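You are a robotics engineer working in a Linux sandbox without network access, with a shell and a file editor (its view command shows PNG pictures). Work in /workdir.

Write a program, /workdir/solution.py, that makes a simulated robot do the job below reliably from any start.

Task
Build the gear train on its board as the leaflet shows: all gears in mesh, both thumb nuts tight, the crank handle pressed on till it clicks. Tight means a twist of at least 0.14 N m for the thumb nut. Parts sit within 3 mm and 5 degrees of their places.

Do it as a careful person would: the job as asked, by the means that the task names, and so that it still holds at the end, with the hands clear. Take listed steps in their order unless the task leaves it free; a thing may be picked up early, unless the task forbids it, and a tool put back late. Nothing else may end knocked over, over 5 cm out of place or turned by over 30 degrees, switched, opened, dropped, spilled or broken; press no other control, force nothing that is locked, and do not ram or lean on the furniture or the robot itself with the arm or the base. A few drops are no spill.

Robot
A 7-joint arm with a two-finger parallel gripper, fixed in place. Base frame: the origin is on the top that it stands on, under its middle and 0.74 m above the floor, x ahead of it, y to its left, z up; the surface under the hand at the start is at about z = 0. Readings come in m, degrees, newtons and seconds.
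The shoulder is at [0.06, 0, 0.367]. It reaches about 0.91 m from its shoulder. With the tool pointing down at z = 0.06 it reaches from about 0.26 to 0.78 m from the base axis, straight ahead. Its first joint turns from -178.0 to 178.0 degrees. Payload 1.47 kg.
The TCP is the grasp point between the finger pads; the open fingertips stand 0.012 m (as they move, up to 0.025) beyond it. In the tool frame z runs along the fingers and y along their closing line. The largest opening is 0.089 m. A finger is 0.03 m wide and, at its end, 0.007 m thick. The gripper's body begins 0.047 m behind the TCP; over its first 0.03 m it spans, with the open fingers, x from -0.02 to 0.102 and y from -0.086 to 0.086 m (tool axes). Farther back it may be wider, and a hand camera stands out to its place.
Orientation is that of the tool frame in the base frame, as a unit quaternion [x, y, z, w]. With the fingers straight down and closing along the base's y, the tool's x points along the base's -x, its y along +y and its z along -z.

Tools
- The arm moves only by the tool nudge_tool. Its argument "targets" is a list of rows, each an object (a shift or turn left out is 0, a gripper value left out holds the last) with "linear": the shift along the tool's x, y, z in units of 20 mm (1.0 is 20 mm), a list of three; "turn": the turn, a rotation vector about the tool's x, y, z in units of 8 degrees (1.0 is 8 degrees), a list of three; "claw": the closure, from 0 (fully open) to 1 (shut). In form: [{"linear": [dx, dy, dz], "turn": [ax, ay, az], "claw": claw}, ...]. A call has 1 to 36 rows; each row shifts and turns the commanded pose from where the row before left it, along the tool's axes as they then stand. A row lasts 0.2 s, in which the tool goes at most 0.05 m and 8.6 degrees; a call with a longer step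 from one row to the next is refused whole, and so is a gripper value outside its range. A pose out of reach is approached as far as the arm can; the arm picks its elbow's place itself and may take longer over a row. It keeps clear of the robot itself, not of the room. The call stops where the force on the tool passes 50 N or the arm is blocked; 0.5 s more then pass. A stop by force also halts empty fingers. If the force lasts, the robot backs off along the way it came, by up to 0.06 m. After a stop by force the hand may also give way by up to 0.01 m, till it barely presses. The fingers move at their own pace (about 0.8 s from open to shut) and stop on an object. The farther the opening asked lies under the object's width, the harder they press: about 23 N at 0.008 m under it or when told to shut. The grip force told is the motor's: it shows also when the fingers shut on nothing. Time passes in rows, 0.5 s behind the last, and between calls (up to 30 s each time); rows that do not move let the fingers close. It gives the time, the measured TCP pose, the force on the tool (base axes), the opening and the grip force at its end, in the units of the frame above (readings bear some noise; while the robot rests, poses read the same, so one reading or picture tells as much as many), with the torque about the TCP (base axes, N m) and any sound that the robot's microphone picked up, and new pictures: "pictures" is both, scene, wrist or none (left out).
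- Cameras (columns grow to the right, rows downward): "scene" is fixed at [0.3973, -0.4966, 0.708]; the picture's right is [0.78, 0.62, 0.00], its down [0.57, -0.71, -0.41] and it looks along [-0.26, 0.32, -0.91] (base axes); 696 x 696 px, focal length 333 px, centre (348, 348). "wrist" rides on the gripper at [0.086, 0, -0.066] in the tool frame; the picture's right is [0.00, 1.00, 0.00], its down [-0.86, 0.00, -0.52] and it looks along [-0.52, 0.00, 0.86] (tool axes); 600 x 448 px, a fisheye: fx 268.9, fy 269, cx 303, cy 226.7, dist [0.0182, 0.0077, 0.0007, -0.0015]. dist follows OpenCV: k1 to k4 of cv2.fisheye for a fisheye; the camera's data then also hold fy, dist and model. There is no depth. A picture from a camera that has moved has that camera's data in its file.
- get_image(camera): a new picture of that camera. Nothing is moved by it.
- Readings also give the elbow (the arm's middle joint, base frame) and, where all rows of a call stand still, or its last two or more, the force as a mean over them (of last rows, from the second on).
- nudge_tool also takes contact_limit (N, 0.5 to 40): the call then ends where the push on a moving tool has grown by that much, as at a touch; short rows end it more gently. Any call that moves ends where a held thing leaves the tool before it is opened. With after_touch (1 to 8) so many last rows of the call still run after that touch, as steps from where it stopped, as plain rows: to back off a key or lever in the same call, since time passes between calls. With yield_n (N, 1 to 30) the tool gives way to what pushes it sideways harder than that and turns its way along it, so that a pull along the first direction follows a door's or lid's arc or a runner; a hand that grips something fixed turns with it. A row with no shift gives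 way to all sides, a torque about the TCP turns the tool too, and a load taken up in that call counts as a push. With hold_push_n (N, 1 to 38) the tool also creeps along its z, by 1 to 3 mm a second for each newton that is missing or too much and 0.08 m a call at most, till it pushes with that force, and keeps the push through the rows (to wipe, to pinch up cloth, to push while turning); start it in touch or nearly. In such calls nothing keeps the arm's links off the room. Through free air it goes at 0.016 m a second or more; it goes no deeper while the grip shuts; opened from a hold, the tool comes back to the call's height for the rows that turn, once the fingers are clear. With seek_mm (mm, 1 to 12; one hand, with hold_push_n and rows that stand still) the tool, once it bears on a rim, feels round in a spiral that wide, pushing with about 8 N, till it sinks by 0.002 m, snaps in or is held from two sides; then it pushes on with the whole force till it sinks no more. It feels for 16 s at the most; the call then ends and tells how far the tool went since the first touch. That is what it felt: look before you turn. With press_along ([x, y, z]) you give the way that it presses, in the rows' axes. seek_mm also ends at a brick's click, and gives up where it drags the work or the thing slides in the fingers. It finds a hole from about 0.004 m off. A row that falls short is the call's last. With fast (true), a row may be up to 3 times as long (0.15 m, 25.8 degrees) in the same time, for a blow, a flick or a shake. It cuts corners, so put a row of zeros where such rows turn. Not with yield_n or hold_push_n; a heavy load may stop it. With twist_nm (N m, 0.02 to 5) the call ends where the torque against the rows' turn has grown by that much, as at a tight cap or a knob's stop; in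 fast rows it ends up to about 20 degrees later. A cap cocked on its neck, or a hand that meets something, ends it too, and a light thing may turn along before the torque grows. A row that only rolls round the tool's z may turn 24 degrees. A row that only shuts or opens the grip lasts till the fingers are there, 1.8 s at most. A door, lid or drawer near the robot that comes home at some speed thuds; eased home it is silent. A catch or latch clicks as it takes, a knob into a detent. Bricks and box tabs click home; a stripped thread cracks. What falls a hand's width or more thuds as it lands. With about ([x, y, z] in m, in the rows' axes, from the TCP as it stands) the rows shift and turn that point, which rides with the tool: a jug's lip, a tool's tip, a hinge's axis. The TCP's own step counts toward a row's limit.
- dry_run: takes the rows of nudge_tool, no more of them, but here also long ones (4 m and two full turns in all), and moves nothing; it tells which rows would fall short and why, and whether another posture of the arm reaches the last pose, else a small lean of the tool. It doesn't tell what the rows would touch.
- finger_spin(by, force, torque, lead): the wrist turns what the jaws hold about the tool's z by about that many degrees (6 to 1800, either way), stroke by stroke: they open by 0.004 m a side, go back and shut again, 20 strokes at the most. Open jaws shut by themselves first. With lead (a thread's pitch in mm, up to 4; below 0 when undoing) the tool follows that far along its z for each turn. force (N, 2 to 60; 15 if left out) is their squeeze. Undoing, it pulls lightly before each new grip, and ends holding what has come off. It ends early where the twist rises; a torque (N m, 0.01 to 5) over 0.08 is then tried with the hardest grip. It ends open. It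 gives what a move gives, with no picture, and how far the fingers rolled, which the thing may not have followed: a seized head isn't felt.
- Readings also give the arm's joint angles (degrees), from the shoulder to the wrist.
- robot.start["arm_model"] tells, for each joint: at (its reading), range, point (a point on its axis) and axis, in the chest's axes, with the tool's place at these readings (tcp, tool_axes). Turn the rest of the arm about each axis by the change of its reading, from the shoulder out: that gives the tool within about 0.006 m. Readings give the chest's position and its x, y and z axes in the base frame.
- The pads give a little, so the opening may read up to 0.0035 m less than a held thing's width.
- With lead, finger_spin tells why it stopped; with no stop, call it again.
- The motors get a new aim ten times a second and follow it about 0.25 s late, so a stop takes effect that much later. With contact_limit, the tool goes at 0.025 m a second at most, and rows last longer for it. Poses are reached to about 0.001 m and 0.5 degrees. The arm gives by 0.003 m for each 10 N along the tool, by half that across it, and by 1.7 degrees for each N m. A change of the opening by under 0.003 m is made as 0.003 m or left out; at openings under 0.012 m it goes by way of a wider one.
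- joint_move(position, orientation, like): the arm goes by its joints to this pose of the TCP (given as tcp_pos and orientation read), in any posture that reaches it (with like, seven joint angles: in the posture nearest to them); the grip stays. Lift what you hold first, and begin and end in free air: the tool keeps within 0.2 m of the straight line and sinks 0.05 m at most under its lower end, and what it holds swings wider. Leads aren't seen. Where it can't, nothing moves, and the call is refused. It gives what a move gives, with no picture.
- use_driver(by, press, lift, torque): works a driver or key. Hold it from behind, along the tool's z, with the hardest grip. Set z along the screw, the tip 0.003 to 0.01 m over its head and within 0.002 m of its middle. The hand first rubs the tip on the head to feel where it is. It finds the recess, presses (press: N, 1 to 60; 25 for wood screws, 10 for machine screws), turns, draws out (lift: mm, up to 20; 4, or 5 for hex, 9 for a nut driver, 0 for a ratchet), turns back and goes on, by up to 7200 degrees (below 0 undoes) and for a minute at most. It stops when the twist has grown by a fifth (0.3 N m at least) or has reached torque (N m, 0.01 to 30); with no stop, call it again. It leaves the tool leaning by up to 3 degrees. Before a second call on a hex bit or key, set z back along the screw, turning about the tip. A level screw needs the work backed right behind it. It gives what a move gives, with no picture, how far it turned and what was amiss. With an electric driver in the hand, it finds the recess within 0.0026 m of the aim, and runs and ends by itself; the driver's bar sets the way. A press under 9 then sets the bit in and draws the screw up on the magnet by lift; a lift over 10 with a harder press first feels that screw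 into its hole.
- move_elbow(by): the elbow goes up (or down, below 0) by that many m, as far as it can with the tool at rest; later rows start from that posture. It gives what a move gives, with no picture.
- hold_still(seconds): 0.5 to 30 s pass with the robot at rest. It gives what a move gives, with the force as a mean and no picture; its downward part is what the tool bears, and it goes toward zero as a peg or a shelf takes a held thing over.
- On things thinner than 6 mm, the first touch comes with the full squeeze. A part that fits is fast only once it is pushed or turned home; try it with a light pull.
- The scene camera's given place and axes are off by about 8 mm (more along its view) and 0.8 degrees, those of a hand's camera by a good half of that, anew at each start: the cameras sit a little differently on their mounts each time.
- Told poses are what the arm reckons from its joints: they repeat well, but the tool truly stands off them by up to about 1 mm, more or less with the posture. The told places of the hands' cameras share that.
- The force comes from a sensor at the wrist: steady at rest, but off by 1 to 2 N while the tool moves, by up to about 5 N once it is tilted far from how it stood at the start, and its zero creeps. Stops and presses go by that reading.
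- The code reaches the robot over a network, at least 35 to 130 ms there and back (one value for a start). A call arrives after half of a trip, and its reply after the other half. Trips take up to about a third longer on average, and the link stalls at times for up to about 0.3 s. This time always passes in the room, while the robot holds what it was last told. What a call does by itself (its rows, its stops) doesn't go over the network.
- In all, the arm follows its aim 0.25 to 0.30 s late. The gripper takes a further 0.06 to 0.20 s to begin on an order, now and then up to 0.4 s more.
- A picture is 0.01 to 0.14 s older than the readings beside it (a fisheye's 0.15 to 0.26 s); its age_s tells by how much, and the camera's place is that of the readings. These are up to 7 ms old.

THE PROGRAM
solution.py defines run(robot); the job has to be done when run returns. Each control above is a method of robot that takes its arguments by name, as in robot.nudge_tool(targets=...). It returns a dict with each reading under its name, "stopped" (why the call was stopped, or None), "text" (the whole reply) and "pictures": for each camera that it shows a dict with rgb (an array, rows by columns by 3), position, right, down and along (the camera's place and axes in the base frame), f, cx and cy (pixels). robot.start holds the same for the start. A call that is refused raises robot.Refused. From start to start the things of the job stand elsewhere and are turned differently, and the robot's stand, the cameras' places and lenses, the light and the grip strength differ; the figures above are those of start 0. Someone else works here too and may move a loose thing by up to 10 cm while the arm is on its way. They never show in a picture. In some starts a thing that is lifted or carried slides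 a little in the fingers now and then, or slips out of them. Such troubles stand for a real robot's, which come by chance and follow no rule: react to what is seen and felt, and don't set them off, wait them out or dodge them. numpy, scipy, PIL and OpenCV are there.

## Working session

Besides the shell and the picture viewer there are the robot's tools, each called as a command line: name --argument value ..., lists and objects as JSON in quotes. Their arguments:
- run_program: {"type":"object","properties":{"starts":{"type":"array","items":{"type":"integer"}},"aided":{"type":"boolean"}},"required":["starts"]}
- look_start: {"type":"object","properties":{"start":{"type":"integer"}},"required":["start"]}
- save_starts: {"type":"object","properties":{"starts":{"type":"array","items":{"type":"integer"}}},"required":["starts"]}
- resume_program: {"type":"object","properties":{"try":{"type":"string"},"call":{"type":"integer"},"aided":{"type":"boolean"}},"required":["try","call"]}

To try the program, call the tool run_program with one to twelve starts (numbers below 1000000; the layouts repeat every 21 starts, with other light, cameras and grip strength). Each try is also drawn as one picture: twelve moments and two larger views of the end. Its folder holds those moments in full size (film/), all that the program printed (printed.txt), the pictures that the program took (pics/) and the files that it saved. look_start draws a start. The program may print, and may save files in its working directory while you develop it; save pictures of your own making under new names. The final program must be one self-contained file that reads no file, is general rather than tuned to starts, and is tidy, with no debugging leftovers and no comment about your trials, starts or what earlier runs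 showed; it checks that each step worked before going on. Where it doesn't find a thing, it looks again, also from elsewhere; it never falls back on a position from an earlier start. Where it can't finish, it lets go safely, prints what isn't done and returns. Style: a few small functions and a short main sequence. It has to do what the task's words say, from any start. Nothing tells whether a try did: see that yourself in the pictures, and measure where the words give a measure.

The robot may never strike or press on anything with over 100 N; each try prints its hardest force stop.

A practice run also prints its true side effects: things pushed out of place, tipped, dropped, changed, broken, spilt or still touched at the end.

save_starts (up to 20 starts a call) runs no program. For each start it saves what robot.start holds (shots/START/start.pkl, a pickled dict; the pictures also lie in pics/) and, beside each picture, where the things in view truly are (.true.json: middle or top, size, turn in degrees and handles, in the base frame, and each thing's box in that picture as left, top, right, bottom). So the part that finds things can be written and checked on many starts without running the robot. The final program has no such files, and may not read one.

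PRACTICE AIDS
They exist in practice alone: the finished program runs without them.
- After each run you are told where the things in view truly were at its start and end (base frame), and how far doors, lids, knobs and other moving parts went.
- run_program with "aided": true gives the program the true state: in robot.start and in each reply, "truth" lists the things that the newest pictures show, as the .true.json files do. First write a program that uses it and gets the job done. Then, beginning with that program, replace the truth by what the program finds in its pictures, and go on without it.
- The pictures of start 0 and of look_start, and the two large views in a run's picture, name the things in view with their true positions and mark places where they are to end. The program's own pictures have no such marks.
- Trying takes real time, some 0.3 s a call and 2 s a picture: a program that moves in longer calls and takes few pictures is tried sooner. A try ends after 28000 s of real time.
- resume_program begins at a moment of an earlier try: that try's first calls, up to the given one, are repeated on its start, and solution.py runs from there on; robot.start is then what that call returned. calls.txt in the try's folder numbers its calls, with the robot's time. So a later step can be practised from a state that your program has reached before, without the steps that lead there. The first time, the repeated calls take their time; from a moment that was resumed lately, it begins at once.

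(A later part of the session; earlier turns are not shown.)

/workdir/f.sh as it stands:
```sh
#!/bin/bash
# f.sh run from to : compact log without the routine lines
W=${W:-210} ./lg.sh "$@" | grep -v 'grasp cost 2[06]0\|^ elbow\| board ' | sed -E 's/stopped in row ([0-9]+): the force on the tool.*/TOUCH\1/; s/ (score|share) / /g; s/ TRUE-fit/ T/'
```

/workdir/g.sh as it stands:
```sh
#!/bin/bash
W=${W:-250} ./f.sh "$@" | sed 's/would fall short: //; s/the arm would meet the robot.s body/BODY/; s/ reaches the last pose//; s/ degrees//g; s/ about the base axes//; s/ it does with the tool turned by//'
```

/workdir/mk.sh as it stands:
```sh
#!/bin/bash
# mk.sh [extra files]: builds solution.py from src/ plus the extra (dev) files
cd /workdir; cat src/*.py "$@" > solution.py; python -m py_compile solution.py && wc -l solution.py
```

```bash
cd /workdir; grep -A14 "STEP bridge bar 2 0" runs/041_start123/log.txt | sed -E 's/ +/ /g' | cut -c1-250; ./g.sh 041_start123 'STEP bridge bar 2 2' 'STEP thumb' | cut -c1-200 | head -8; ./g.sh 041_start123 'STEP pointer 4 0' 'XXX' | cut -c1-200
```

```text
STEP bridge bar 2 0 t 605.4
 located bridge bar 0 score 0.60 share 0.76 [317.49 -77.23 4.8 ] 144.3921857763333
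 -> x_058_near
 grasp cost 30 (0, -19, 22)
 pick stopped t 618.1 p [317.2 -77.1 34.7] e [0. 0. 0.] [ 0. 0. -0.] F [-0.3, -0.2, 1.0] T [0.04, -0.06, 0.0] w 33.3 0.1 q [-16, 18, 3, 166, 13, -5, 10] | stopped in row 5: the force on the tool changed by as much as was asked; the commanded pose now
Setback: something is in the way of the bridge bar
 t 618.9 p [316.6 -76.8 41.3] e [-0.98 0.17 0.3 ] [ 0.2 -0.2 -0.1] F [-0.1, -0.3, 0.2] T [0.03, -0.02, -0.02] w 33.3 0.1 q [-16, 16, 3, 166, 12, -3, 10] | 
STEP bridge bar 2 1 t 618.9
 elbow [-35. -4. 27. 175. 41. 4. -52.] [-35. -4. 27. 175. 41. 4. -52.] [-0.44 0.76 0.24]
 located bridge bar 0 score 0.60 share 0.21 [322.92 -74.88 4.8 ] -122.6543844726071
 -> x_059_near
 elbow [-44. -37. 29. 174. 31. 39. -42.] [-38. -35. 21. 174. 24. 37. -37.] [-0.25 0. 0.19]
 located bridge bar 0 score 0.61 share 0.75 [317.54 -76.56 4.73] 144.56858657367692
 -> x_061_near
 grasp cost 260 None
STEP bridge bar 2 2 t 642.9
 located bridge bar 0 0.60 0.26 [319.66 -74.07 4.8] 148.505684612171 x_062_near
 located bridge bar 0 0.63 0.77 [317.48 -76.37 4.75] 144.56814027470372 x_063_near
 grasp cost 47 (0, -23, 22)
 gripped t 669.6 p [274.4 -45.9 26.2] F [0.1, 0.4, 0.0] w 22.1 27.7 q [-11, 20, -2, 174, -3, -14, 26] 
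 lowered to -0.3, left 1.0 t 678.4 p [364.7 -270.4 27.1] F [0.0, 0.2, -0.2] w 22.1 28.1 q [-36, 30, -4, 139, 8, 11, -3] | 
 located bridge bar 0 0.84 0.90 [401.97 -307.88 4.75] 134.26126740399425 x_064_near
 grasp cost 3 (0, -4, 22)
STEP pointer 4 0 t 1454.8
 inspected output gear 0.68 [0.06 -0.02 -0.] yaw 59.8  x_090_seat
 located pointer 0 0.72 0.79 [761.13 -333.49 4.78] -81.755614611745 x_091_near
 grasp cost 48 (35, -58, 25)
 gripped t 1476.4 p [757.4 -314.8 32.2] F [-0.8, -0.7, 0.7] w 24.5 27.8 q [-9, 85, -22, 39, -15, 46, 82] 
 slipped over the shaft t 1481.2 p [464.2 -96.6 125.4] F [-1.0, -0.8, 0.7] w 0.0 23.3 q [65, 40, -74, 156, -40, -20, 91] | stopped in row 15: the held thing left the tool; the commanded pose is now th
 inspected pointer 0.33 [0.01 0.01 2.35] yaw -0.1  x_092_seat
 inspected pointer 0.34 [-0.02 0.01 0.49] yaw 0.1  x_093_seat
 inspected pointer 0.18 [0.02 -0.02 2.78] yaw -2.7  x_094_seat
Setback: the pointer is not in its place
 t 1505.6 p [470.6 -103.4 163.9] F [0.0, -0.2, -0.5] w 88.7 0.0 q [17, 12, -32, 134, 13, 41, 21] 
STEP pointer 4 1 t 1505.6
 searched pointer 0.50 [582.27 -87.45 6.2] tilt 97 
 level [0.77 0.66 0.52 0.46] free 0.40
 inspected output gear 0.69 [0.08 -0.04 -0.15] yaw 60.2  x_098_seat
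 located pointer 0 0.83 0.81 [583.44 -88.37 4.79] 14.880802723322915 x_099_near
 grasp cost 4 (0, 25, 25)
 gripped t 1554.2 p [571.9 -92. 26.4] F [0.0, -0.3, 0.0] w 24.5 28.2 q [-4, 41, -5, 114, 8, 25, -31] 
 in hand [0.87 0.74 0.69 0.69 0.7 0.7 0.46 0.7] [-0.39 -0.72 0.04] [-0.01 -0.13 -0.08]  x_100_held
 lowered to 71.5, left 0.6 t 1566.3 p [469.7 -103.1 98.5] F [-0.1, -0.4, 0.0] w 24.5 28.3 q [7, 19, -19, 138, 16, 24, 20] | 
 lowered to 71.5, left 0.7 t 1567.1 p [469.7 -103.1 98.6] F [-0.3, -0.3, -0.1] w 24.5 27.9 q [7, 19, -19, 138, 16, 24, 20] | 
 lowered to 67.5, left 0.7 t 1568.7 p [469.8 -102.9 94.6] F [-1.3, -0.1, 3.0] w 24.5 27.9 q [6, 20, -19, 138, 16, 24, 19] | 
 inspected pointer 0.88 [-0.01 0.04 0.6] yaw 0.1  x_101_seat
The gear train is built.
```

```bash
cd /workdir; ./mk.sh devlog.py; rm -rf src_ctx9; cp -r src src_ctx9
```

```text
1801 solution.py
```

run_program --starts '[130,132,134,135,136,137,138,139,140,141,142,144]'

```text
start 130: the program ran to its end; ended at 1414 s after 765 calls; force stops 0; side effects: none; picture: runs/044_start130/film.png
truly, at the start (base frame, m): drive pinion middle [0.372, -0.066, 0.029], turned -37.0 degrees; double gear middle [0.463, 0.185, 0.011], turned 167.0 degrees; double gear middle [0.215, 0.096, 0.011], turned -50.0 degrees; double gear middle [0.169, 0.222, 0.011], turned -58.0 degrees; output gear middle [0.401, 0.032, 0.012], turned -130.0 degrees; short spacer middle [0.281, -0.398, 0.006], turned -172.0 degrees; short spacer middle [0.194, -0.53, 0.006], turned -98.0 degrees; medium spacer middle [0.403, -0.428, 0.012], turned -76.0 degrees; medium spacer middle [0.198, -0.667, 0.012], turned -79.0 degrees; long spacer middle [0.154, -0.265, 0.017], turned 5.0 degrees; bridge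 bar middle [0.406, -0.234, 0.005], turned -54.0 degrees; hand crank middle [0.007, -0.277, 0.011], turned -172.0 degrees; output pointer middle [0.222, -0.739, 0.005], turned -71.0 degrees; thumb nut middle [0.348, -0.46, 0.007], turned -26.0 degrees; thumb nut middle [0.413, -0.334, 0.007], turned 130.0 degrees; crank handle middle [0.212, -0.43, 0.009], turned -90.0 degrees
truly, at the end (base frame, m): drive pinion middle [0.26, -0.095, 0.05], turned -30.0 degrees; double gear middle [0.26, -0.147, 0.032], turned 72.0 degrees; double gear middle [0.26, -0.2, 0.043], turned 128.0 degrees; double gear middle [0.26, -0.253, 0.055], turned -136.0 degrees; output gear middle [0.26, -0.305, 0.067], turned 151.0 degrees; medium spacer middle [0.26, -0.147, 0.055], turned -20.0 degrees; bridge bar middle [0.26, -0.2, 0.071], turned -90.0 degrees; hand crank middle [0.26, -0.082, 0.079], turned 90.0 degrees; output pointer middle [0.26, -0.317, 0.073], turned -89.0 degrees; thumb nut middle [0.26, -0.253, 0.084], turned 38.0 degrees; thumb nut middle [0.26, -0.147, 0.084], turned 153.0 degrees; crank handle middle [0.26, -0.065, 0.09], turned -151.0 degrees; gear train leaflet middle [0.577, -0.213, 0.133], turned -91.0 degrees
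built 15 |

start 132: the program ran to its end; ended at 1388 s after 750 calls; force stops 0; side effects: none; picture: runs/044_start132/film.png
truly, at the start (base frame, m): drive pinion middle [0.373, 0.119, 0.029], turned -161.0 degrees; double gear middle [0.464, 0.278, 0.011], turned 116.0 degrees; double gear middle [0.17, 0.12, 0.011], turned -37.0 degrees; double gear middle [0.205, 0.289, 0.011], turned -55.0 degrees; output gear middle [0.406, 0.012, 0.012], turned 172.0 degrees; short spacer middle [0.383, -0.462, 0.006], turned 128.0 degrees; short spacer middle [0.39, -0.358, 0.006], turned -112.0 degrees; medium spacer middle [0.165, -0.103, 0.012], turned -110.0 degrees; medium spacer middle [0.139, -0.169, 0.012], turned -147.0 degrees; long spacer middle [0.364, -0.212, 0.017], turned -153.0 degrees; bridge bar middle [0.4, -0.289, 0.005], turned 24.0 degrees; hand crank middle [0.418, -0.098, 0.011], turned 164.0 degrees; output pointer middle [0.436, -0.182, 0.005], turned -97.0 degrees; thumb nut middle [0.395, -0.532, 0.007], turned -39.0 degrees; thumb nut middle [0.211, -0.444, 0.007], turned 113.0 degrees; crank handle middle [0.285, -0.383, 0.009], turned -68.0 degrees
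truly, at the end (base frame, m): drive pinion middle [0.26, -0.044, 0.05], turned 163.0 degrees; double gear middle [0.26, -0.097, 0.032], turned 6.0 degrees; double gear middle [0.26, -0.15, 0.043], turned -49.0 degrees; double gear middle [0.26, -0.203, 0.055], turned 162.0 degrees; output gear middle [0.26, -0.255, 0.067], turned 151.0 degrees; medium spacer middle [0.26, -0.097, 0.055], turned -85.0 degrees; bridge bar middle [0.26, -0.15, 0.071], turned -90.0 degrees; hand crank middle [0.258, -0.033, 0.079], turned 103.0 degrees; output pointer middle [0.26, -0.267, 0.073], turned -91.0 degrees; thumb nut middle [0.26, -0.203, 0.084], turned -20.0 degrees; thumb nut middle [0.26, -0.097, 0.084], turned 156.0 degrees; crank handle middle [0.254, -0.016, 0.09], turned -89.0 degrees; gear train leaflet middle [0.579, -0.15, 0.133], turned -90.0 degrees
built 15 | Setback: the short spacer is no longer where it was

start 134: the program ran to its end; ended at 1476 s after 759 calls; force stops 0; side effects: none; picture: runs/044_start134/film.png
truly, at the start (base frame, m): drive pinion middle [0.354, 0.119, 0.029], turned -178.0 degrees; double gear middle [0.459, 0.275, 0.011], turned 9.0 degrees; double gear middle [0.234, 0.057, 0.011], turned -40.0 degrees; double gear middle [0.167, 0.228, 0.011], turned 103.0 degrees; output gear middle [0.395, 0.016, 0.012], turned -7.0 degrees; short spacer middle [0.216, -0.471, 0.006], turned -119.0 degrees; short spacer middle [0.445, -0.203, 0.006], turned -150.0 degrees; medium spacer middle [0.167, -0.218, 0.012], turned 174.0 degrees; medium spacer middle [0.27, -0.462, 0.012], turned 158.0 degrees; long spacer middle [0.126, -0.274, 0.017], turned -19.0 degrees; bridge bar middle [0.375, -0.235, 0.005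], turned -60.0 degrees; hand crank middle [0.465, -0.566, 0.011], turned 86.0 degrees; output pointer middle [0.131, -0.618, 0.005], turned -131.0 degrees; thumb nut middle [0.428, -0.333, 0.007], turned -91.0 degrees; thumb nut middle [0.271, -0.625, 0.007], turned -67.0 degrees; crank handle middle [0.382, -0.446, 0.009], turned 83.0 degrees
truly, at the end (base frame, m): drive pinion middle [0.26, -0.094, 0.05], turned 150.0 degrees; double gear middle [0.26, -0.147, 0.032], turned -109.0 degrees; double gear middle [0.26, -0.2, 0.043], turned -112.0 degrees; double gear middle [0.26, -0.252, 0.055], turned -15.0 degrees; output gear middle [0.26, -0.305, 0.067], turned -30.0 degrees; medium spacer middle [0.26, -0.147, 0.055], turned -142.0 degrees; bridge bar middle [0.26, -0.2, 0.071], turned -90.0 degrees; hand crank middle [0.26, -0.082, 0.079], turned 90.0 degrees; output pointer middle [0.26, -0.317, 0.073], turned -90.0 degrees; thumb nut middle [0.26, -0.147, 0.084], turned -23.0 degrees; thumb nut middle [0.26, -0.253, 0.084], turned -22.0 degrees; crank handle middle [0.26, -0.065, 0.09], turned 167.0 degrees; gear train leaflet middle [0.579, -0.199, 0.133], turned -89.0 degrees
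built 15 | Setback: the medium spacer is no longer where it was | Setback: the blue gear is not in the fingers | Setback: the way is barred

start 135: the program ran to its end; ended at 1320 s after 685 calls; force stops 0; side effects: none; picture: runs/044_start135/film.png
truly, at the start (base frame, m): drive pinion middle [0.302, 0.319, 0.029], turned 113.0 degrees; double gear middle [0.489, 0.3, 0.011], turned 29.0 degrees; double gear middle [0.25, 0.159, 0.011], turned -57.0 degrees; double gear middle [0.207, 0.314, 0.011], turned -161.0 degrees; output gear middle [0.415, 0.126, 0.012], turned -86.0 degrees; short spacer middle [0.388, -0.531, 0.006], turned 62.0 degrees; short spacer middle [0.42, -0.367, 0.006], turned 4.0 degrees; medium spacer middle [0.382, -0.161, 0.012], turned 82.0 degrees; medium spacer middle [0.428, -0.409, 0.012], turned 18.0 degrees; long spacer middle [0.308, -0.58, 0.017], turned -24.0 degrees; bridge bar middle [0.399, 0.026, 0.005], turned -22.0 degrees; hand crank middle [0.055, -0.466, 0.011], turned 17.0 degrees; output pointer middle [0.167, -0.361, 0.005], turned -9.0 degrees; thumb nut middle [0.396, -0.286, 0.007], turned 40.0 degrees; thumb nut middle [0.519, -0.54, 0.007], turned -132.0 degrees; crank handle middle [0.319, -0.353, 0.009], turned 146.0 degrees
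truly, at the end (base frame, m): drive pinion middle [0.26, 0.006, 0.05], turned 90.0 degrees; double gear middle [0.26, -0.047, 0.032], turned -49.0 degrees; double gear middle [0.26, -0.1, 0.043], turned -172.0 degrees; double gear middle [0.26, -0.152, 0.055], turned 45.0 degrees; output gear middle [0.26, -0.205, 0.067], turned -150.0 degrees; medium spacer middle [0.26, -0.047, 0.055], turned 49.0 degrees; bridge bar middle [0.26, -0.1, 0.071], turned -90.0 degrees; hand crank middle [0.26, 0.018, 0.079], turned 90.0 degrees; output pointer middle [0.26, -0.217, 0.073], turned -89.0 degrees; thumb nut middle [0.26, -0.047, 0.084], turned 37.0 degrees; thumb nut middle [0.26, -0.153, 0.084], turned -84.0 degrees; crank handle middle [0.26, 0.035, 0.09], turned 165.0 degrees; gear train leaflet middle [0.579, -0.1, 0.133], turned -90.0 degrees
built 15 |

start 136: the program ran to its end; ended at 1353 s after 719 calls; force stops 0; side effects: none; picture: runs/044_start136/film.png
truly, at the start (base frame, m): drive pinion middle [0.366, -0.17, 0.029], turned -129.0 degrees; double gear middle [0.382, 0.124, 0.011], turned 103.0 degrees; double gear middle [0.19, 0.0, 0.011], turned -34.0 degrees; double gear middle [0.182, 0.205, 0.011], turned -99.0 degrees; output gear middle [0.343, -0.004, 0.012], turned 74.0 degrees; short spacer middle [0.389, -0.267, 0.006], turned 24.0 degrees; short spacer middle [0.33, -0.459, 0.006], turned 11.0 degrees; medium spacer middle [0.318, -0.221, 0.012], turned -178.0 degrees; medium spacer middle [0.107, -0.34, 0.012], turned -64.0 degrees; long spacer middle [0.07, -0.423, 0.017], turned -125.0 degrees; bridge bar middle [0.074, -0.231, 0.005], turned 64.0 degrees; hand crank middle [0.144, -0.6, 0.011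], turned -68.0 degrees; output pointer middle [0.31, -0.577, 0.005], turned -129.0 degrees; thumb nut middle [0.314, -0.349, 0.007], turned 131.0 degrees; thumb nut middle [0.355, -0.697, 0.007], turned -8.0 degrees; crank handle middle [0.293, -0.423, 0.009], turned 85.0 degrees
truly, at the end (base frame, m): drive pinion middle [0.21, -0.145, 0.05], turned -149.0 degrees; double gear middle [0.21, -0.197, 0.032], turned 12.0 degrees; double gear middle [0.21, -0.25, 0.043], turned -113.0 degrees; double gear middle [0.21, -0.302, 0.055], turned 165.0 degrees; output gear middle [0.21, -0.355, 0.067], turned -30.0 degrees; bridge bar middle [0.21, -0.25, 0.071], turned 90.0 degrees; hand crank middle [0.21, -0.132, 0.079], turned 91.0 degrees; output pointer middle [0.211, -0.367, 0.073], turned -90.0 degrees; thumb nut middle [0.21, -0.197, 0.084], turned 97.0 degrees; thumb nut middle [0.21, -0.303, 0.084], turned -21.0 degrees; crank handle middle [0.21, -0.115, 0.09], turned -62.0 degrees; gear train leaflet middle [0.524, -0.275, 0.133], turned -90.0 degrees
built 15 |

start 137: the program ran to its end; ended at 1497 s after 795 calls; force stops 0; side effects: none; picture: runs/044_start137/film.png
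truly, at the start (base frame, m): drive pinion middle [0.316, 0.017, 0.029], turned -10.0 degrees; double gear middle [0.392, 0.142, 0.011], turned 96.0 degrees; double gear middle [0.192, 0.114, 0.011], turned 176.0 degrees; double gear middle [0.323, 0.277, 0.011], turned -47.0 degrees; output gear middle [0.405, -0.133, 0.012], turned 141.0 degrees; short spacer middle [0.36, -0.62, 0.006], turned -144.0 degrees; short spacer middle [0.08, -0.277, 0.006], turned 154.0 degrees; medium spacer middle [0.335, -0.246, 0.012], turned 45.0 degrees; medium spacer middle [0.345, -0.417, 0.012], turned 27.0 degrees; long spacer middle [0.417, -0.642, 0.017], turned 142.0 degrees; bridge bar middle [0.423, -0.269, 0.005], turned 68.0 degrees; hand crank middle [0.313, -0.719, 0.011], turned 126.0 degrees; output pointer middle [0.222, -0.624, 0.005], turned -154.0 degrees; thumb nut middle [0.15, -0.544, 0.007], turned -156.0 degrees; thumb nut middle [0.235, -0.463, 0.007], turned -101.0 degrees; crank handle middle [0.372, -0.469, 0.009], turned -14.0 degrees
truly, at the end (base frame, m): drive pinion middle [0.26, -0.094, 0.05], turned -28.0 degrees; double gear middle [0.26, -0.147, 0.032], turned 11.0 degrees; double gear middle [0.26, -0.2, 0.043], turned 68.0 degrees; double gear middle [0.26, -0.253, 0.055], turned -135.0 degrees; output gear middle [0.26, -0.305, 0.067], turned 150.0 degrees; medium spacer middle [0.26, -0.147, 0.055], turned 44.0 degrees; bridge bar middle [0.26, -0.2, 0.071], turned 90.0 degrees; hand crank middle [0.26, -0.082, 0.079], turned 92.0 degrees; output pointer middle [0.26, -0.317, 0.073], turned -90.0 degrees; thumb nut middle [0.26, -0.253, 0.084], turned -82.0 degrees; thumb nut middle [0.26, -0.147, 0.084], turned -82.0 degrees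; crank handle middle [0.259, -0.065, 0.09], turned -84.0 degrees; gear train leaflet middle [0.579, -0.2, 0.133], turned -90.0 degrees
built 15 | Setback: the medium spacer is no longer where it was | Setback: the red gear is not in the fingers | Setback: the red gear is not in the fingers

start 138: the program ran to its end; ended at 1465 s after 771 calls; force stops 0; side effects: none; picture: runs/044_start138/film.png
truly, at the start (base frame, m): drive pinion middle [0.111, -0.311, 0.029], turned 13.0 degrees; double gear middle [0.391, 0.303, 0.011], turned 151.0 degrees; double gear middle [0.183, 0.062, 0.011], turned -45.0 degrees; double gear middle [0.25, 0.265, 0.011], turned -116.0 degrees; output gear middle [0.404, 0.078, 0.012], turned 102.0 degrees; short spacer middle [0.212, -0.573, 0.006], turned -2.0 degrees; short spacer middle [0.272, -0.453, 0.006], turned 41.0 degrees; medium spacer middle [0.429, -0.673, 0.012], turned -31.0 degrees; medium spacer middle [0.159, -0.303, 0.012], turned -172.0 degrees; long spacer middle [0.559, -0.418, 0.017], turned -120.0 degrees; bridge bar middle [0.393, -0.111, 0.005], turned -10.0 degrees; hand crank middle [0.337, -0.524, 0.011], turned -57.0 degrees; output pointer middle [0.338, -0.716, 0.005], turned 16.0 degrees; thumb nut middle [0.199, -0.466, 0.007], turned 51.0 degrees; thumb nut middle [0.031, -0.507, 0.007], turned 158.0 degrees; crank handle middle [0.52, -0.473, 0.009], turned -99.0 degrees
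truly, at the end (base frame, m): drive pinion middle [0.26, -0.095, 0.05], turned 90.0 degrees; double gear middle [0.26, -0.147, 0.032], turned 72.0 degrees; double gear middle [0.26, -0.2, 0.043], turned -112.0 degrees; double gear middle [0.26, -0.252, 0.055], turned 105.0 degrees; output gear middle [0.26, -0.305, 0.067], turned 30.0 degrees; medium spacer middle [0.26, -0.147, 0.055], turned -46.0 degrees; bridge bar middle [0.26, -0.2, 0.071], turned -90.0 degrees; hand crank middle [0.26, -0.082, 0.079], turned 90.0 degrees; output pointer middle [0.26, -0.317, 0.073], turned -90.0 degrees; thumb nut middle [0.26, -0.147, 0.084], turned 97.0 degrees; thumb nut middle [0.26, -0.253, 0.084], turned -142.0 degrees; crank handle middle [0.26, -0.065, 0.09], turned -167.0 degrees; gear train leaflet middle [0.575, -0.167, 0.133], turned -91.0 degrees
built 15 |

start 139: the program ran to its end; ended at 1357 s after 717 calls; force stops 0; side effects: none; picture: runs/044_start139/film.png
truly, at the start (base frame, m): drive pinion middle [0.434, 0.038, 0.029], turned -174.0 degrees; double gear middle [0.373, 0.193, 0.011], turned -159.0 degrees; double gear middle [0.17, 0.056, 0.011], turned -22.0 degrees; double gear middle [0.172, 0.21, 0.011], turned 128.0 degrees; output gear middle [0.391, -0.167, 0.012], turned 6.0 degrees; short spacer middle [0.425, -0.498, 0.006], turned -157.0 degrees; short spacer middle [0.065, -0.479, 0.006], turned -80.0 degrees; medium spacer middle [0.213, -0.693, 0.012], turned -116.0 degrees; medium spacer middle [0.189, -0.603, 0.012], turned -172.0 degrees; long spacer middle [0.364, -0.246, 0.017], turned -113.0 degrees; bridge bar middle [0.065, -0.333, 0.005], turned -41.0 degrees; hand crank middle [0.38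, -0.697, 0.011], turned -149.0 degrees; output pointer middle [0.304, -0.45, 0.005], turned -95.0 degrees; thumb nut middle [0.24, -0.548, 0.007], turned 106.0 degrees; thumb nut middle [0.41, -0.302, 0.007], turned -107.0 degrees; crank handle middle [0.396, -0.405, 0.009], turned 152.0 degrees
truly, at the end (base frame, m): drive pinion middle [0.26, -0.094, 0.05], turned 150.0 degrees; double gear middle [0.26, -0.147, 0.032], turned 132.0 degrees; double gear middle [0.26, -0.2, 0.043], turned -113.0 degrees; double gear middle [0.26, -0.252, 0.055], turned 45.0 degrees; output gear middle [0.26, -0.305, 0.067], turned -30.0 degrees; medium spacer middle [0.26, -0.147, 0.055], turned -86.0 degrees; bridge bar middle [0.26, -0.2, 0.071], turned -90.0 degrees; hand crank middle [0.26, -0.082, 0.079], turned 90.0 degrees; output pointer middle [0.26, -0.317, 0.073], turned -90.0 degrees; thumb nut middle [0.26, -0.253, 0.084], turned 157.0 degrees; thumb nut middle [0.26, -0.147, 0.084], turned -81.0 degrees; crank handle middle [0.26, -0.065, 0.09], turned -48.0 degrees; gear train leaflet middle [0.575, -0.214, 0.133], turned -92.0 degrees
built 15 |

start 140: the program ran to its end; ended at 1436 s after 759 calls; force stops 0; side effects: none; picture: runs/044_start140/film.png
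truly, at the start (base frame, m): drive pinion middle [0.42, -0.05, 0.029], turned 40.0 degrees; double gear middle [0.435, 0.291, 0.011], turned -68.0 degrees; double gear middle [0.169, 0.131, 0.011], turned -7.0 degrees; double gear middle [0.218, 0.3, 0.011], turned 17.0 degrees; output gear middle [0.393, 0.101, 0.012], turned 170.0 degrees; short spacer middle [0.127, -0.554, 0.006], turned 150.0 degrees; short spacer middle [0.229, -0.384, 0.006], turned 89.0 degrees; medium spacer middle [0.419, -0.159, 0.012], turned -33.0 degrees; medium spacer middle [0.364, -0.395, 0.012], turned 77.0 degrees; long spacer middle [0.098, -0.46, 0.017], turned 34.0 degrees; bridge bar middle [0.408, -0.267, 0.005], turned 48.0 degrees; hand crank middle [0.08, -0.137, 0.011], turned -178.0 degrees; output pointer middle [0.461, -0.417, 0.005], turned 19.0 degrees; thumb nut middle [0.424, -0.514, 0.007], turned -60.0 degrees; thumb nut middle [0.274, -0.684, 0.007], turned -166.0 degrees; crank handle middle [0.262, -0.43, 0.009], turned -62.0 degrees
truly, at the end (base frame, m): drive pinion middle [0.26, -0.044, 0.05], turned -31.0 degrees; double gear middle [0.26, -0.097, 0.032], turned -168.0 degrees; double gear middle [0.26, -0.15, 0.043], turned 8.0 degrees; double gear middle [0.26, -0.202, 0.055], turned -135.0 degrees; output gear middle [0.26, -0.255, 0.067], turned 149.0 degrees; medium spacer middle [0.26, -0.097, 0.055], turned 107.0 degrees; bridge bar middle [0.26, -0.15, 0.071], turned -90.0 degrees; hand crank middle [0.26, -0.032, 0.079], turned 89.0 degrees; output pointer middle [0.26, -0.267, 0.073], turned -91.0 degrees; thumb nut middle [0.26, -0.097, 0.084], turned -23.0 degrees; thumb nut middle [0.26, -0.203, 0.084], turned -142.0 degrees; crank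 handle middle [0.26, -0.015, 0.09], turned 48.0 degrees; gear train leaflet middle [0.579, -0.15, 0.133], turned -90.0 degrees
built 15 | Setback: the long spacer is no longer where it was

start 141: the program ran to its end; ended at 1382 s after 724 calls; force stops 0; side effects: none; picture: runs/044_start141/film.png
truly, at the start (base frame, m): drive pinion middle [0.489, 0.214, 0.029], turned 179.0 degrees; double gear middle [0.34, 0.334, 0.011], turned 50.0 degrees; double gear middle [0.262, 0.187, 0.011], turned -29.0 degrees; double gear middle [0.142, 0.332, 0.011], turned -23.0 degrees; output gear middle [0.399, -0.054, 0.012], turned 71.0 degrees; short spacer middle [0.546, -0.373, 0.006], turned 169.0 degrees; short spacer middle [0.278, -0.46, 0.006], turned 145.0 degrees; medium spacer middle [0.424, -0.134, 0.012], turned 99.0 degrees; medium spacer middle [0.181, -0.309, 0.012], turned 9.0 degrees; long spacer middle [0.317, -0.489, 0.017], turned 178.0 degrees; bridge bar middle [0.375, -0.339, 0.005], turned 96.0 degrees; hand crank middle [0.083, -0.159, 0.011], turned -75.0 degrees; output pointer middle [0.204, -0.414, 0.005], turned 158.0 degrees; thumb nut middle [0.243, -0.319, 0.007], turned 149.0 degrees; thumb nut middle [0.475, -0.365, 0.007], turned -70.0 degrees; crank handle middle [0.358, -0.172, 0.009], turned 159.0 degrees
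truly, at the end (base frame, m): drive pinion middle [0.26, 0.006, 0.05], turned 149.0 degrees; double gear middle [0.26, -0.047, 0.032], turned -47.0 degrees; double gear middle [0.26, -0.1, 0.043], turned -113.0 degrees; double gear middle [0.26, -0.152, 0.055], turned -135.0 degrees; output gear middle [0.26, -0.205, 0.067], turned 30.0 degrees; medium spacer middle [0.26, -0.047, 0.055], turned 143.0 degrees; bridge bar middle [0.26, -0.1, 0.071], turned 90.0 degrees; hand crank middle [0.26, 0.018, 0.079], turned 89.0 degrees; output pointer middle [0.26, -0.217, 0.073], turned -90.0 degrees; thumb nut middle [0.26, -0.047, 0.084], turned 157.0 degrees; thumb nut middle [0.26, -0.153, 0.084], turned -22.0 degrees; crank handle middle [0.26, 0.035, 0.09], turned 135.0 degrees; gear train leaflet middle [0.579, -0.1, 0.133], turned -90.0 degrees
built 15 |

start 142: the program ran to its end; ended at 1323 s after 709 calls; force stops 0; side effects: none; picture: runs/044_start142/film.png
truly, at the start (base frame, m): drive pinion middle [0.345, -0.371, 0.029], turned -53.0 degrees; double gear middle [0.465, 0.29, 0.011], turned -71.0 degrees; double gear middle [0.311, 0.182, 0.011], turned 160.0 degrees; double gear middle [0.275, 0.308, 0.011], turned -68.0 degrees; output gear middle [0.387, 0.019, 0.012], turned 28.0 degrees; short spacer middle [0.382, -0.501, 0.006], turned -27.0 degrees; short spacer middle [0.201, -0.564, 0.006], turned -103.0 degrees; medium spacer middle [0.328, -0.456, 0.012], turned -107.0 degrees; medium spacer middle [0.26, -0.601, 0.012], turned -25.0 degrees; long spacer middle [0.273, -0.437, 0.017], turned 139.0 degrees; bridge bar middle [0.396, -0.168, 0.005], turned 39.0 degrees; hand crank middle [0.257, -0.377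, 0.011], turned 92.0 degrees; output pointer middle [0.203, -0.507, 0.005], turned 71.0 degrees; thumb nut middle [0.15, -0.193, 0.007], turned 180.0 degrees; thumb nut middle [0.529, -0.426, 0.007], turned 103.0 degrees; crank handle middle [0.153, -0.447, 0.009], turned -130.0 degrees
truly, at the end (base frame, m): drive pinion middle [0.26, -0.045, 0.05], turned -27.0 degrees; double gear middle [0.26, -0.097, 0.032], turned -169.0 degrees; double gear middle [0.26, -0.15, 0.043], turned 68.0 degrees; double gear middle [0.26, -0.202, 0.055], turned 164.0 degrees; output gear middle [0.26, -0.255, 0.067], turned -30.0 degrees; medium spacer middle [0.26, -0.098, 0.055], turned 35.0 degrees; bridge bar middle [0.26, -0.15, 0.071], turned -90.0 degrees; hand crank middle [0.259, -0.032, 0.079], turned 93.0 degrees; output pointer middle [0.26, -0.267, 0.073], turned -90.0 degrees; thumb nut middle [0.26, -0.097, 0.084], turned -142.0 degrees; thumb nut middle [0.26, -0.203, 0.084], turned 158.0 degrees; crank handle middle [0.258, -0.015, 0.09], turned 154.0 degrees; gear train leaflet middle [0.579, -0.15, 0.133], turned -90.0 degrees
built 15 |

start 144: the program ran to its end; ended at 1631 s after 867 calls; force stops 0; side effects: none; picture: runs/044_start144/film.png
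truly, at the start (base frame, m): drive pinion middle [0.573, -0.055, 0.029], turned 100.0 degrees; double gear middle [0.085, 0.4, 0.011], turned -19.0 degrees; double gear middle [0.19, 0.142, 0.011], turned -9.0 degrees; double gear middle [0.27, 0.272, 0.011], turned 118.0 degrees; output gear middle [0.469, 0.045, 0.012], turned -27.0 degrees; short spacer middle [0.712, -0.252, 0.006], turned 4.0 degrees; short spacer middle [0.422, -0.261, 0.006], turned -59.0 degrees; medium spacer middle [0.592, -0.194, 0.012], turned 179.0 degrees; medium spacer middle [0.352, -0.305, 0.012], turned 98.0 degrees; long spacer middle [0.615, -0.263, 0.017], turned -176.0 degrees; bridge bar middle [0.318, -0.078, 0.005], turned -35.0 degrees; hand crank middle [0.732, -0.185, 0.011], turned -90.0 degrees; output pointer middle [0.762, -0.334, 0.005], turned -81.0 degrees; thumb nut middle [0.64, -0.317, 0.007], turned -179.0 degrees; thumb nut middle [0.656, -0.425, 0.007], turned 172.0 degrees; crank handle middle [0.371, -0.158, 0.009], turned -120.0 degrees
truly, at the end (base frame, m): drive pinion middle [0.321, 0.046, 0.05], turned 132.0 degrees; double gear middle [0.359, 0.009, 0.032], turned -122.0 degrees; double gear middle [0.396, -0.028, 0.043], turned -68.0 degrees; double gear middle [0.433, -0.066, 0.055], turned 30.0 degrees; output gear middle [0.47, -0.103, 0.067], turned -46.0 degrees; bridge bar middle [0.396, -0.028, 0.071], turned -45.0 degrees; hand crank middle [0.313, 0.055, 0.079], turned 135.0 degrees; output pointer middle [0.479, -0.111, 0.073], turned -45.0 degrees; thumb nut middle [0.359, 0.009, 0.084], turned -157.0 degrees; thumb nut middle [0.433, -0.066, 0.084], turned 143.0 degrees; crank handle middle [0.301, 0.066, 0.091], turned -127.0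 degrees; gear train leaflet middle [0.601, 0.173, 0.133], turned -48.0 degrees
built 15 | Setback: the medium spacer is not in its place | Setback: something is in the way of the bridge bar | Setback: the handle is not in the fingers
```

```bash
cd /workdir && ls && cat mkfinal.py && wc -l src/*
```

```text
__pycache__
base0.py
base1.py
boards.pkl
cal0.npy
chk.py
dev.py
devlog.py
devtruth.py
dims.py
drops.py
e.py
e1.py
e10.py
e11.py
e12.py
e13.py
e2.py
e3.py
e4.py
e5.py
e6.py
e7.py
e8.py
e9.py
ed.py
f.sh
fit0.py
g.sh
geo.py
ik.py
kin.py
leaflets.pkl
lg.sh
lib0.py
mk.sh
mkexp.py
mkfinal.py
mont.py
moves.py
ov.py
pics
runs
shots
show.sh
solution.py
src
src_ctx7
src_ctx9
st.py
st2.py
start0
t.py
t1.py
t10.py
t11.py
t12.py
t2.py
t3.py
t4.py
t5.py
t6.py
t7.py
t8.py
t9.py
tdet.py
tflip.py
theld.py
tmc.py
top.py
tplan.py
tsearch.py
tyaw.py
v
"""builds the final solution.py: src/*.py without the DEV lines"""
import glob,re,py_compile
text=''
for f in sorted(glob.glob('/workdir/src/*.py')):
    lines=[l.rstrip() for l in open(f).read().split('\n') if not l.rstrip().endswith('# DEV')]
    text+='\n'.join(lines).strip('\n')+'\n\n\n'
text=re.sub(r'\n{4,}','\n\n\n',text).rstrip('\n')+'\n'
open('/workdir/solution.py','w').write(text)
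py_compile.compile('/workdir/solution.py',doraise=True)
print(len(text.split('\n')),'lines')
for i,l in enumerate(text.split('\n'),1):
    if len(l)>120: print(i,len(l),l.strip()[:60])
for w in ('say(','keep(','dev_','DEV','swell','open(','truth'):
    for i,l in enumerate(text.split('\n'),1):
        if w in l: print('FOUND',w,i,l.strip()[:80])
   62 src/a_geo.py
  136 src/b_shapes.py
  115 src/c_cam.py
  152 src/d_arm.py
  137 src/e_parts.py
   94 src/f_moves.py
   82 src/g_find.py
  307 src/h_detect.py
  104 src/h_fallen.py
   86 src/i_plan.py
  175 src/j_hand.py
  298 src/k_build.py
 1748 total
```

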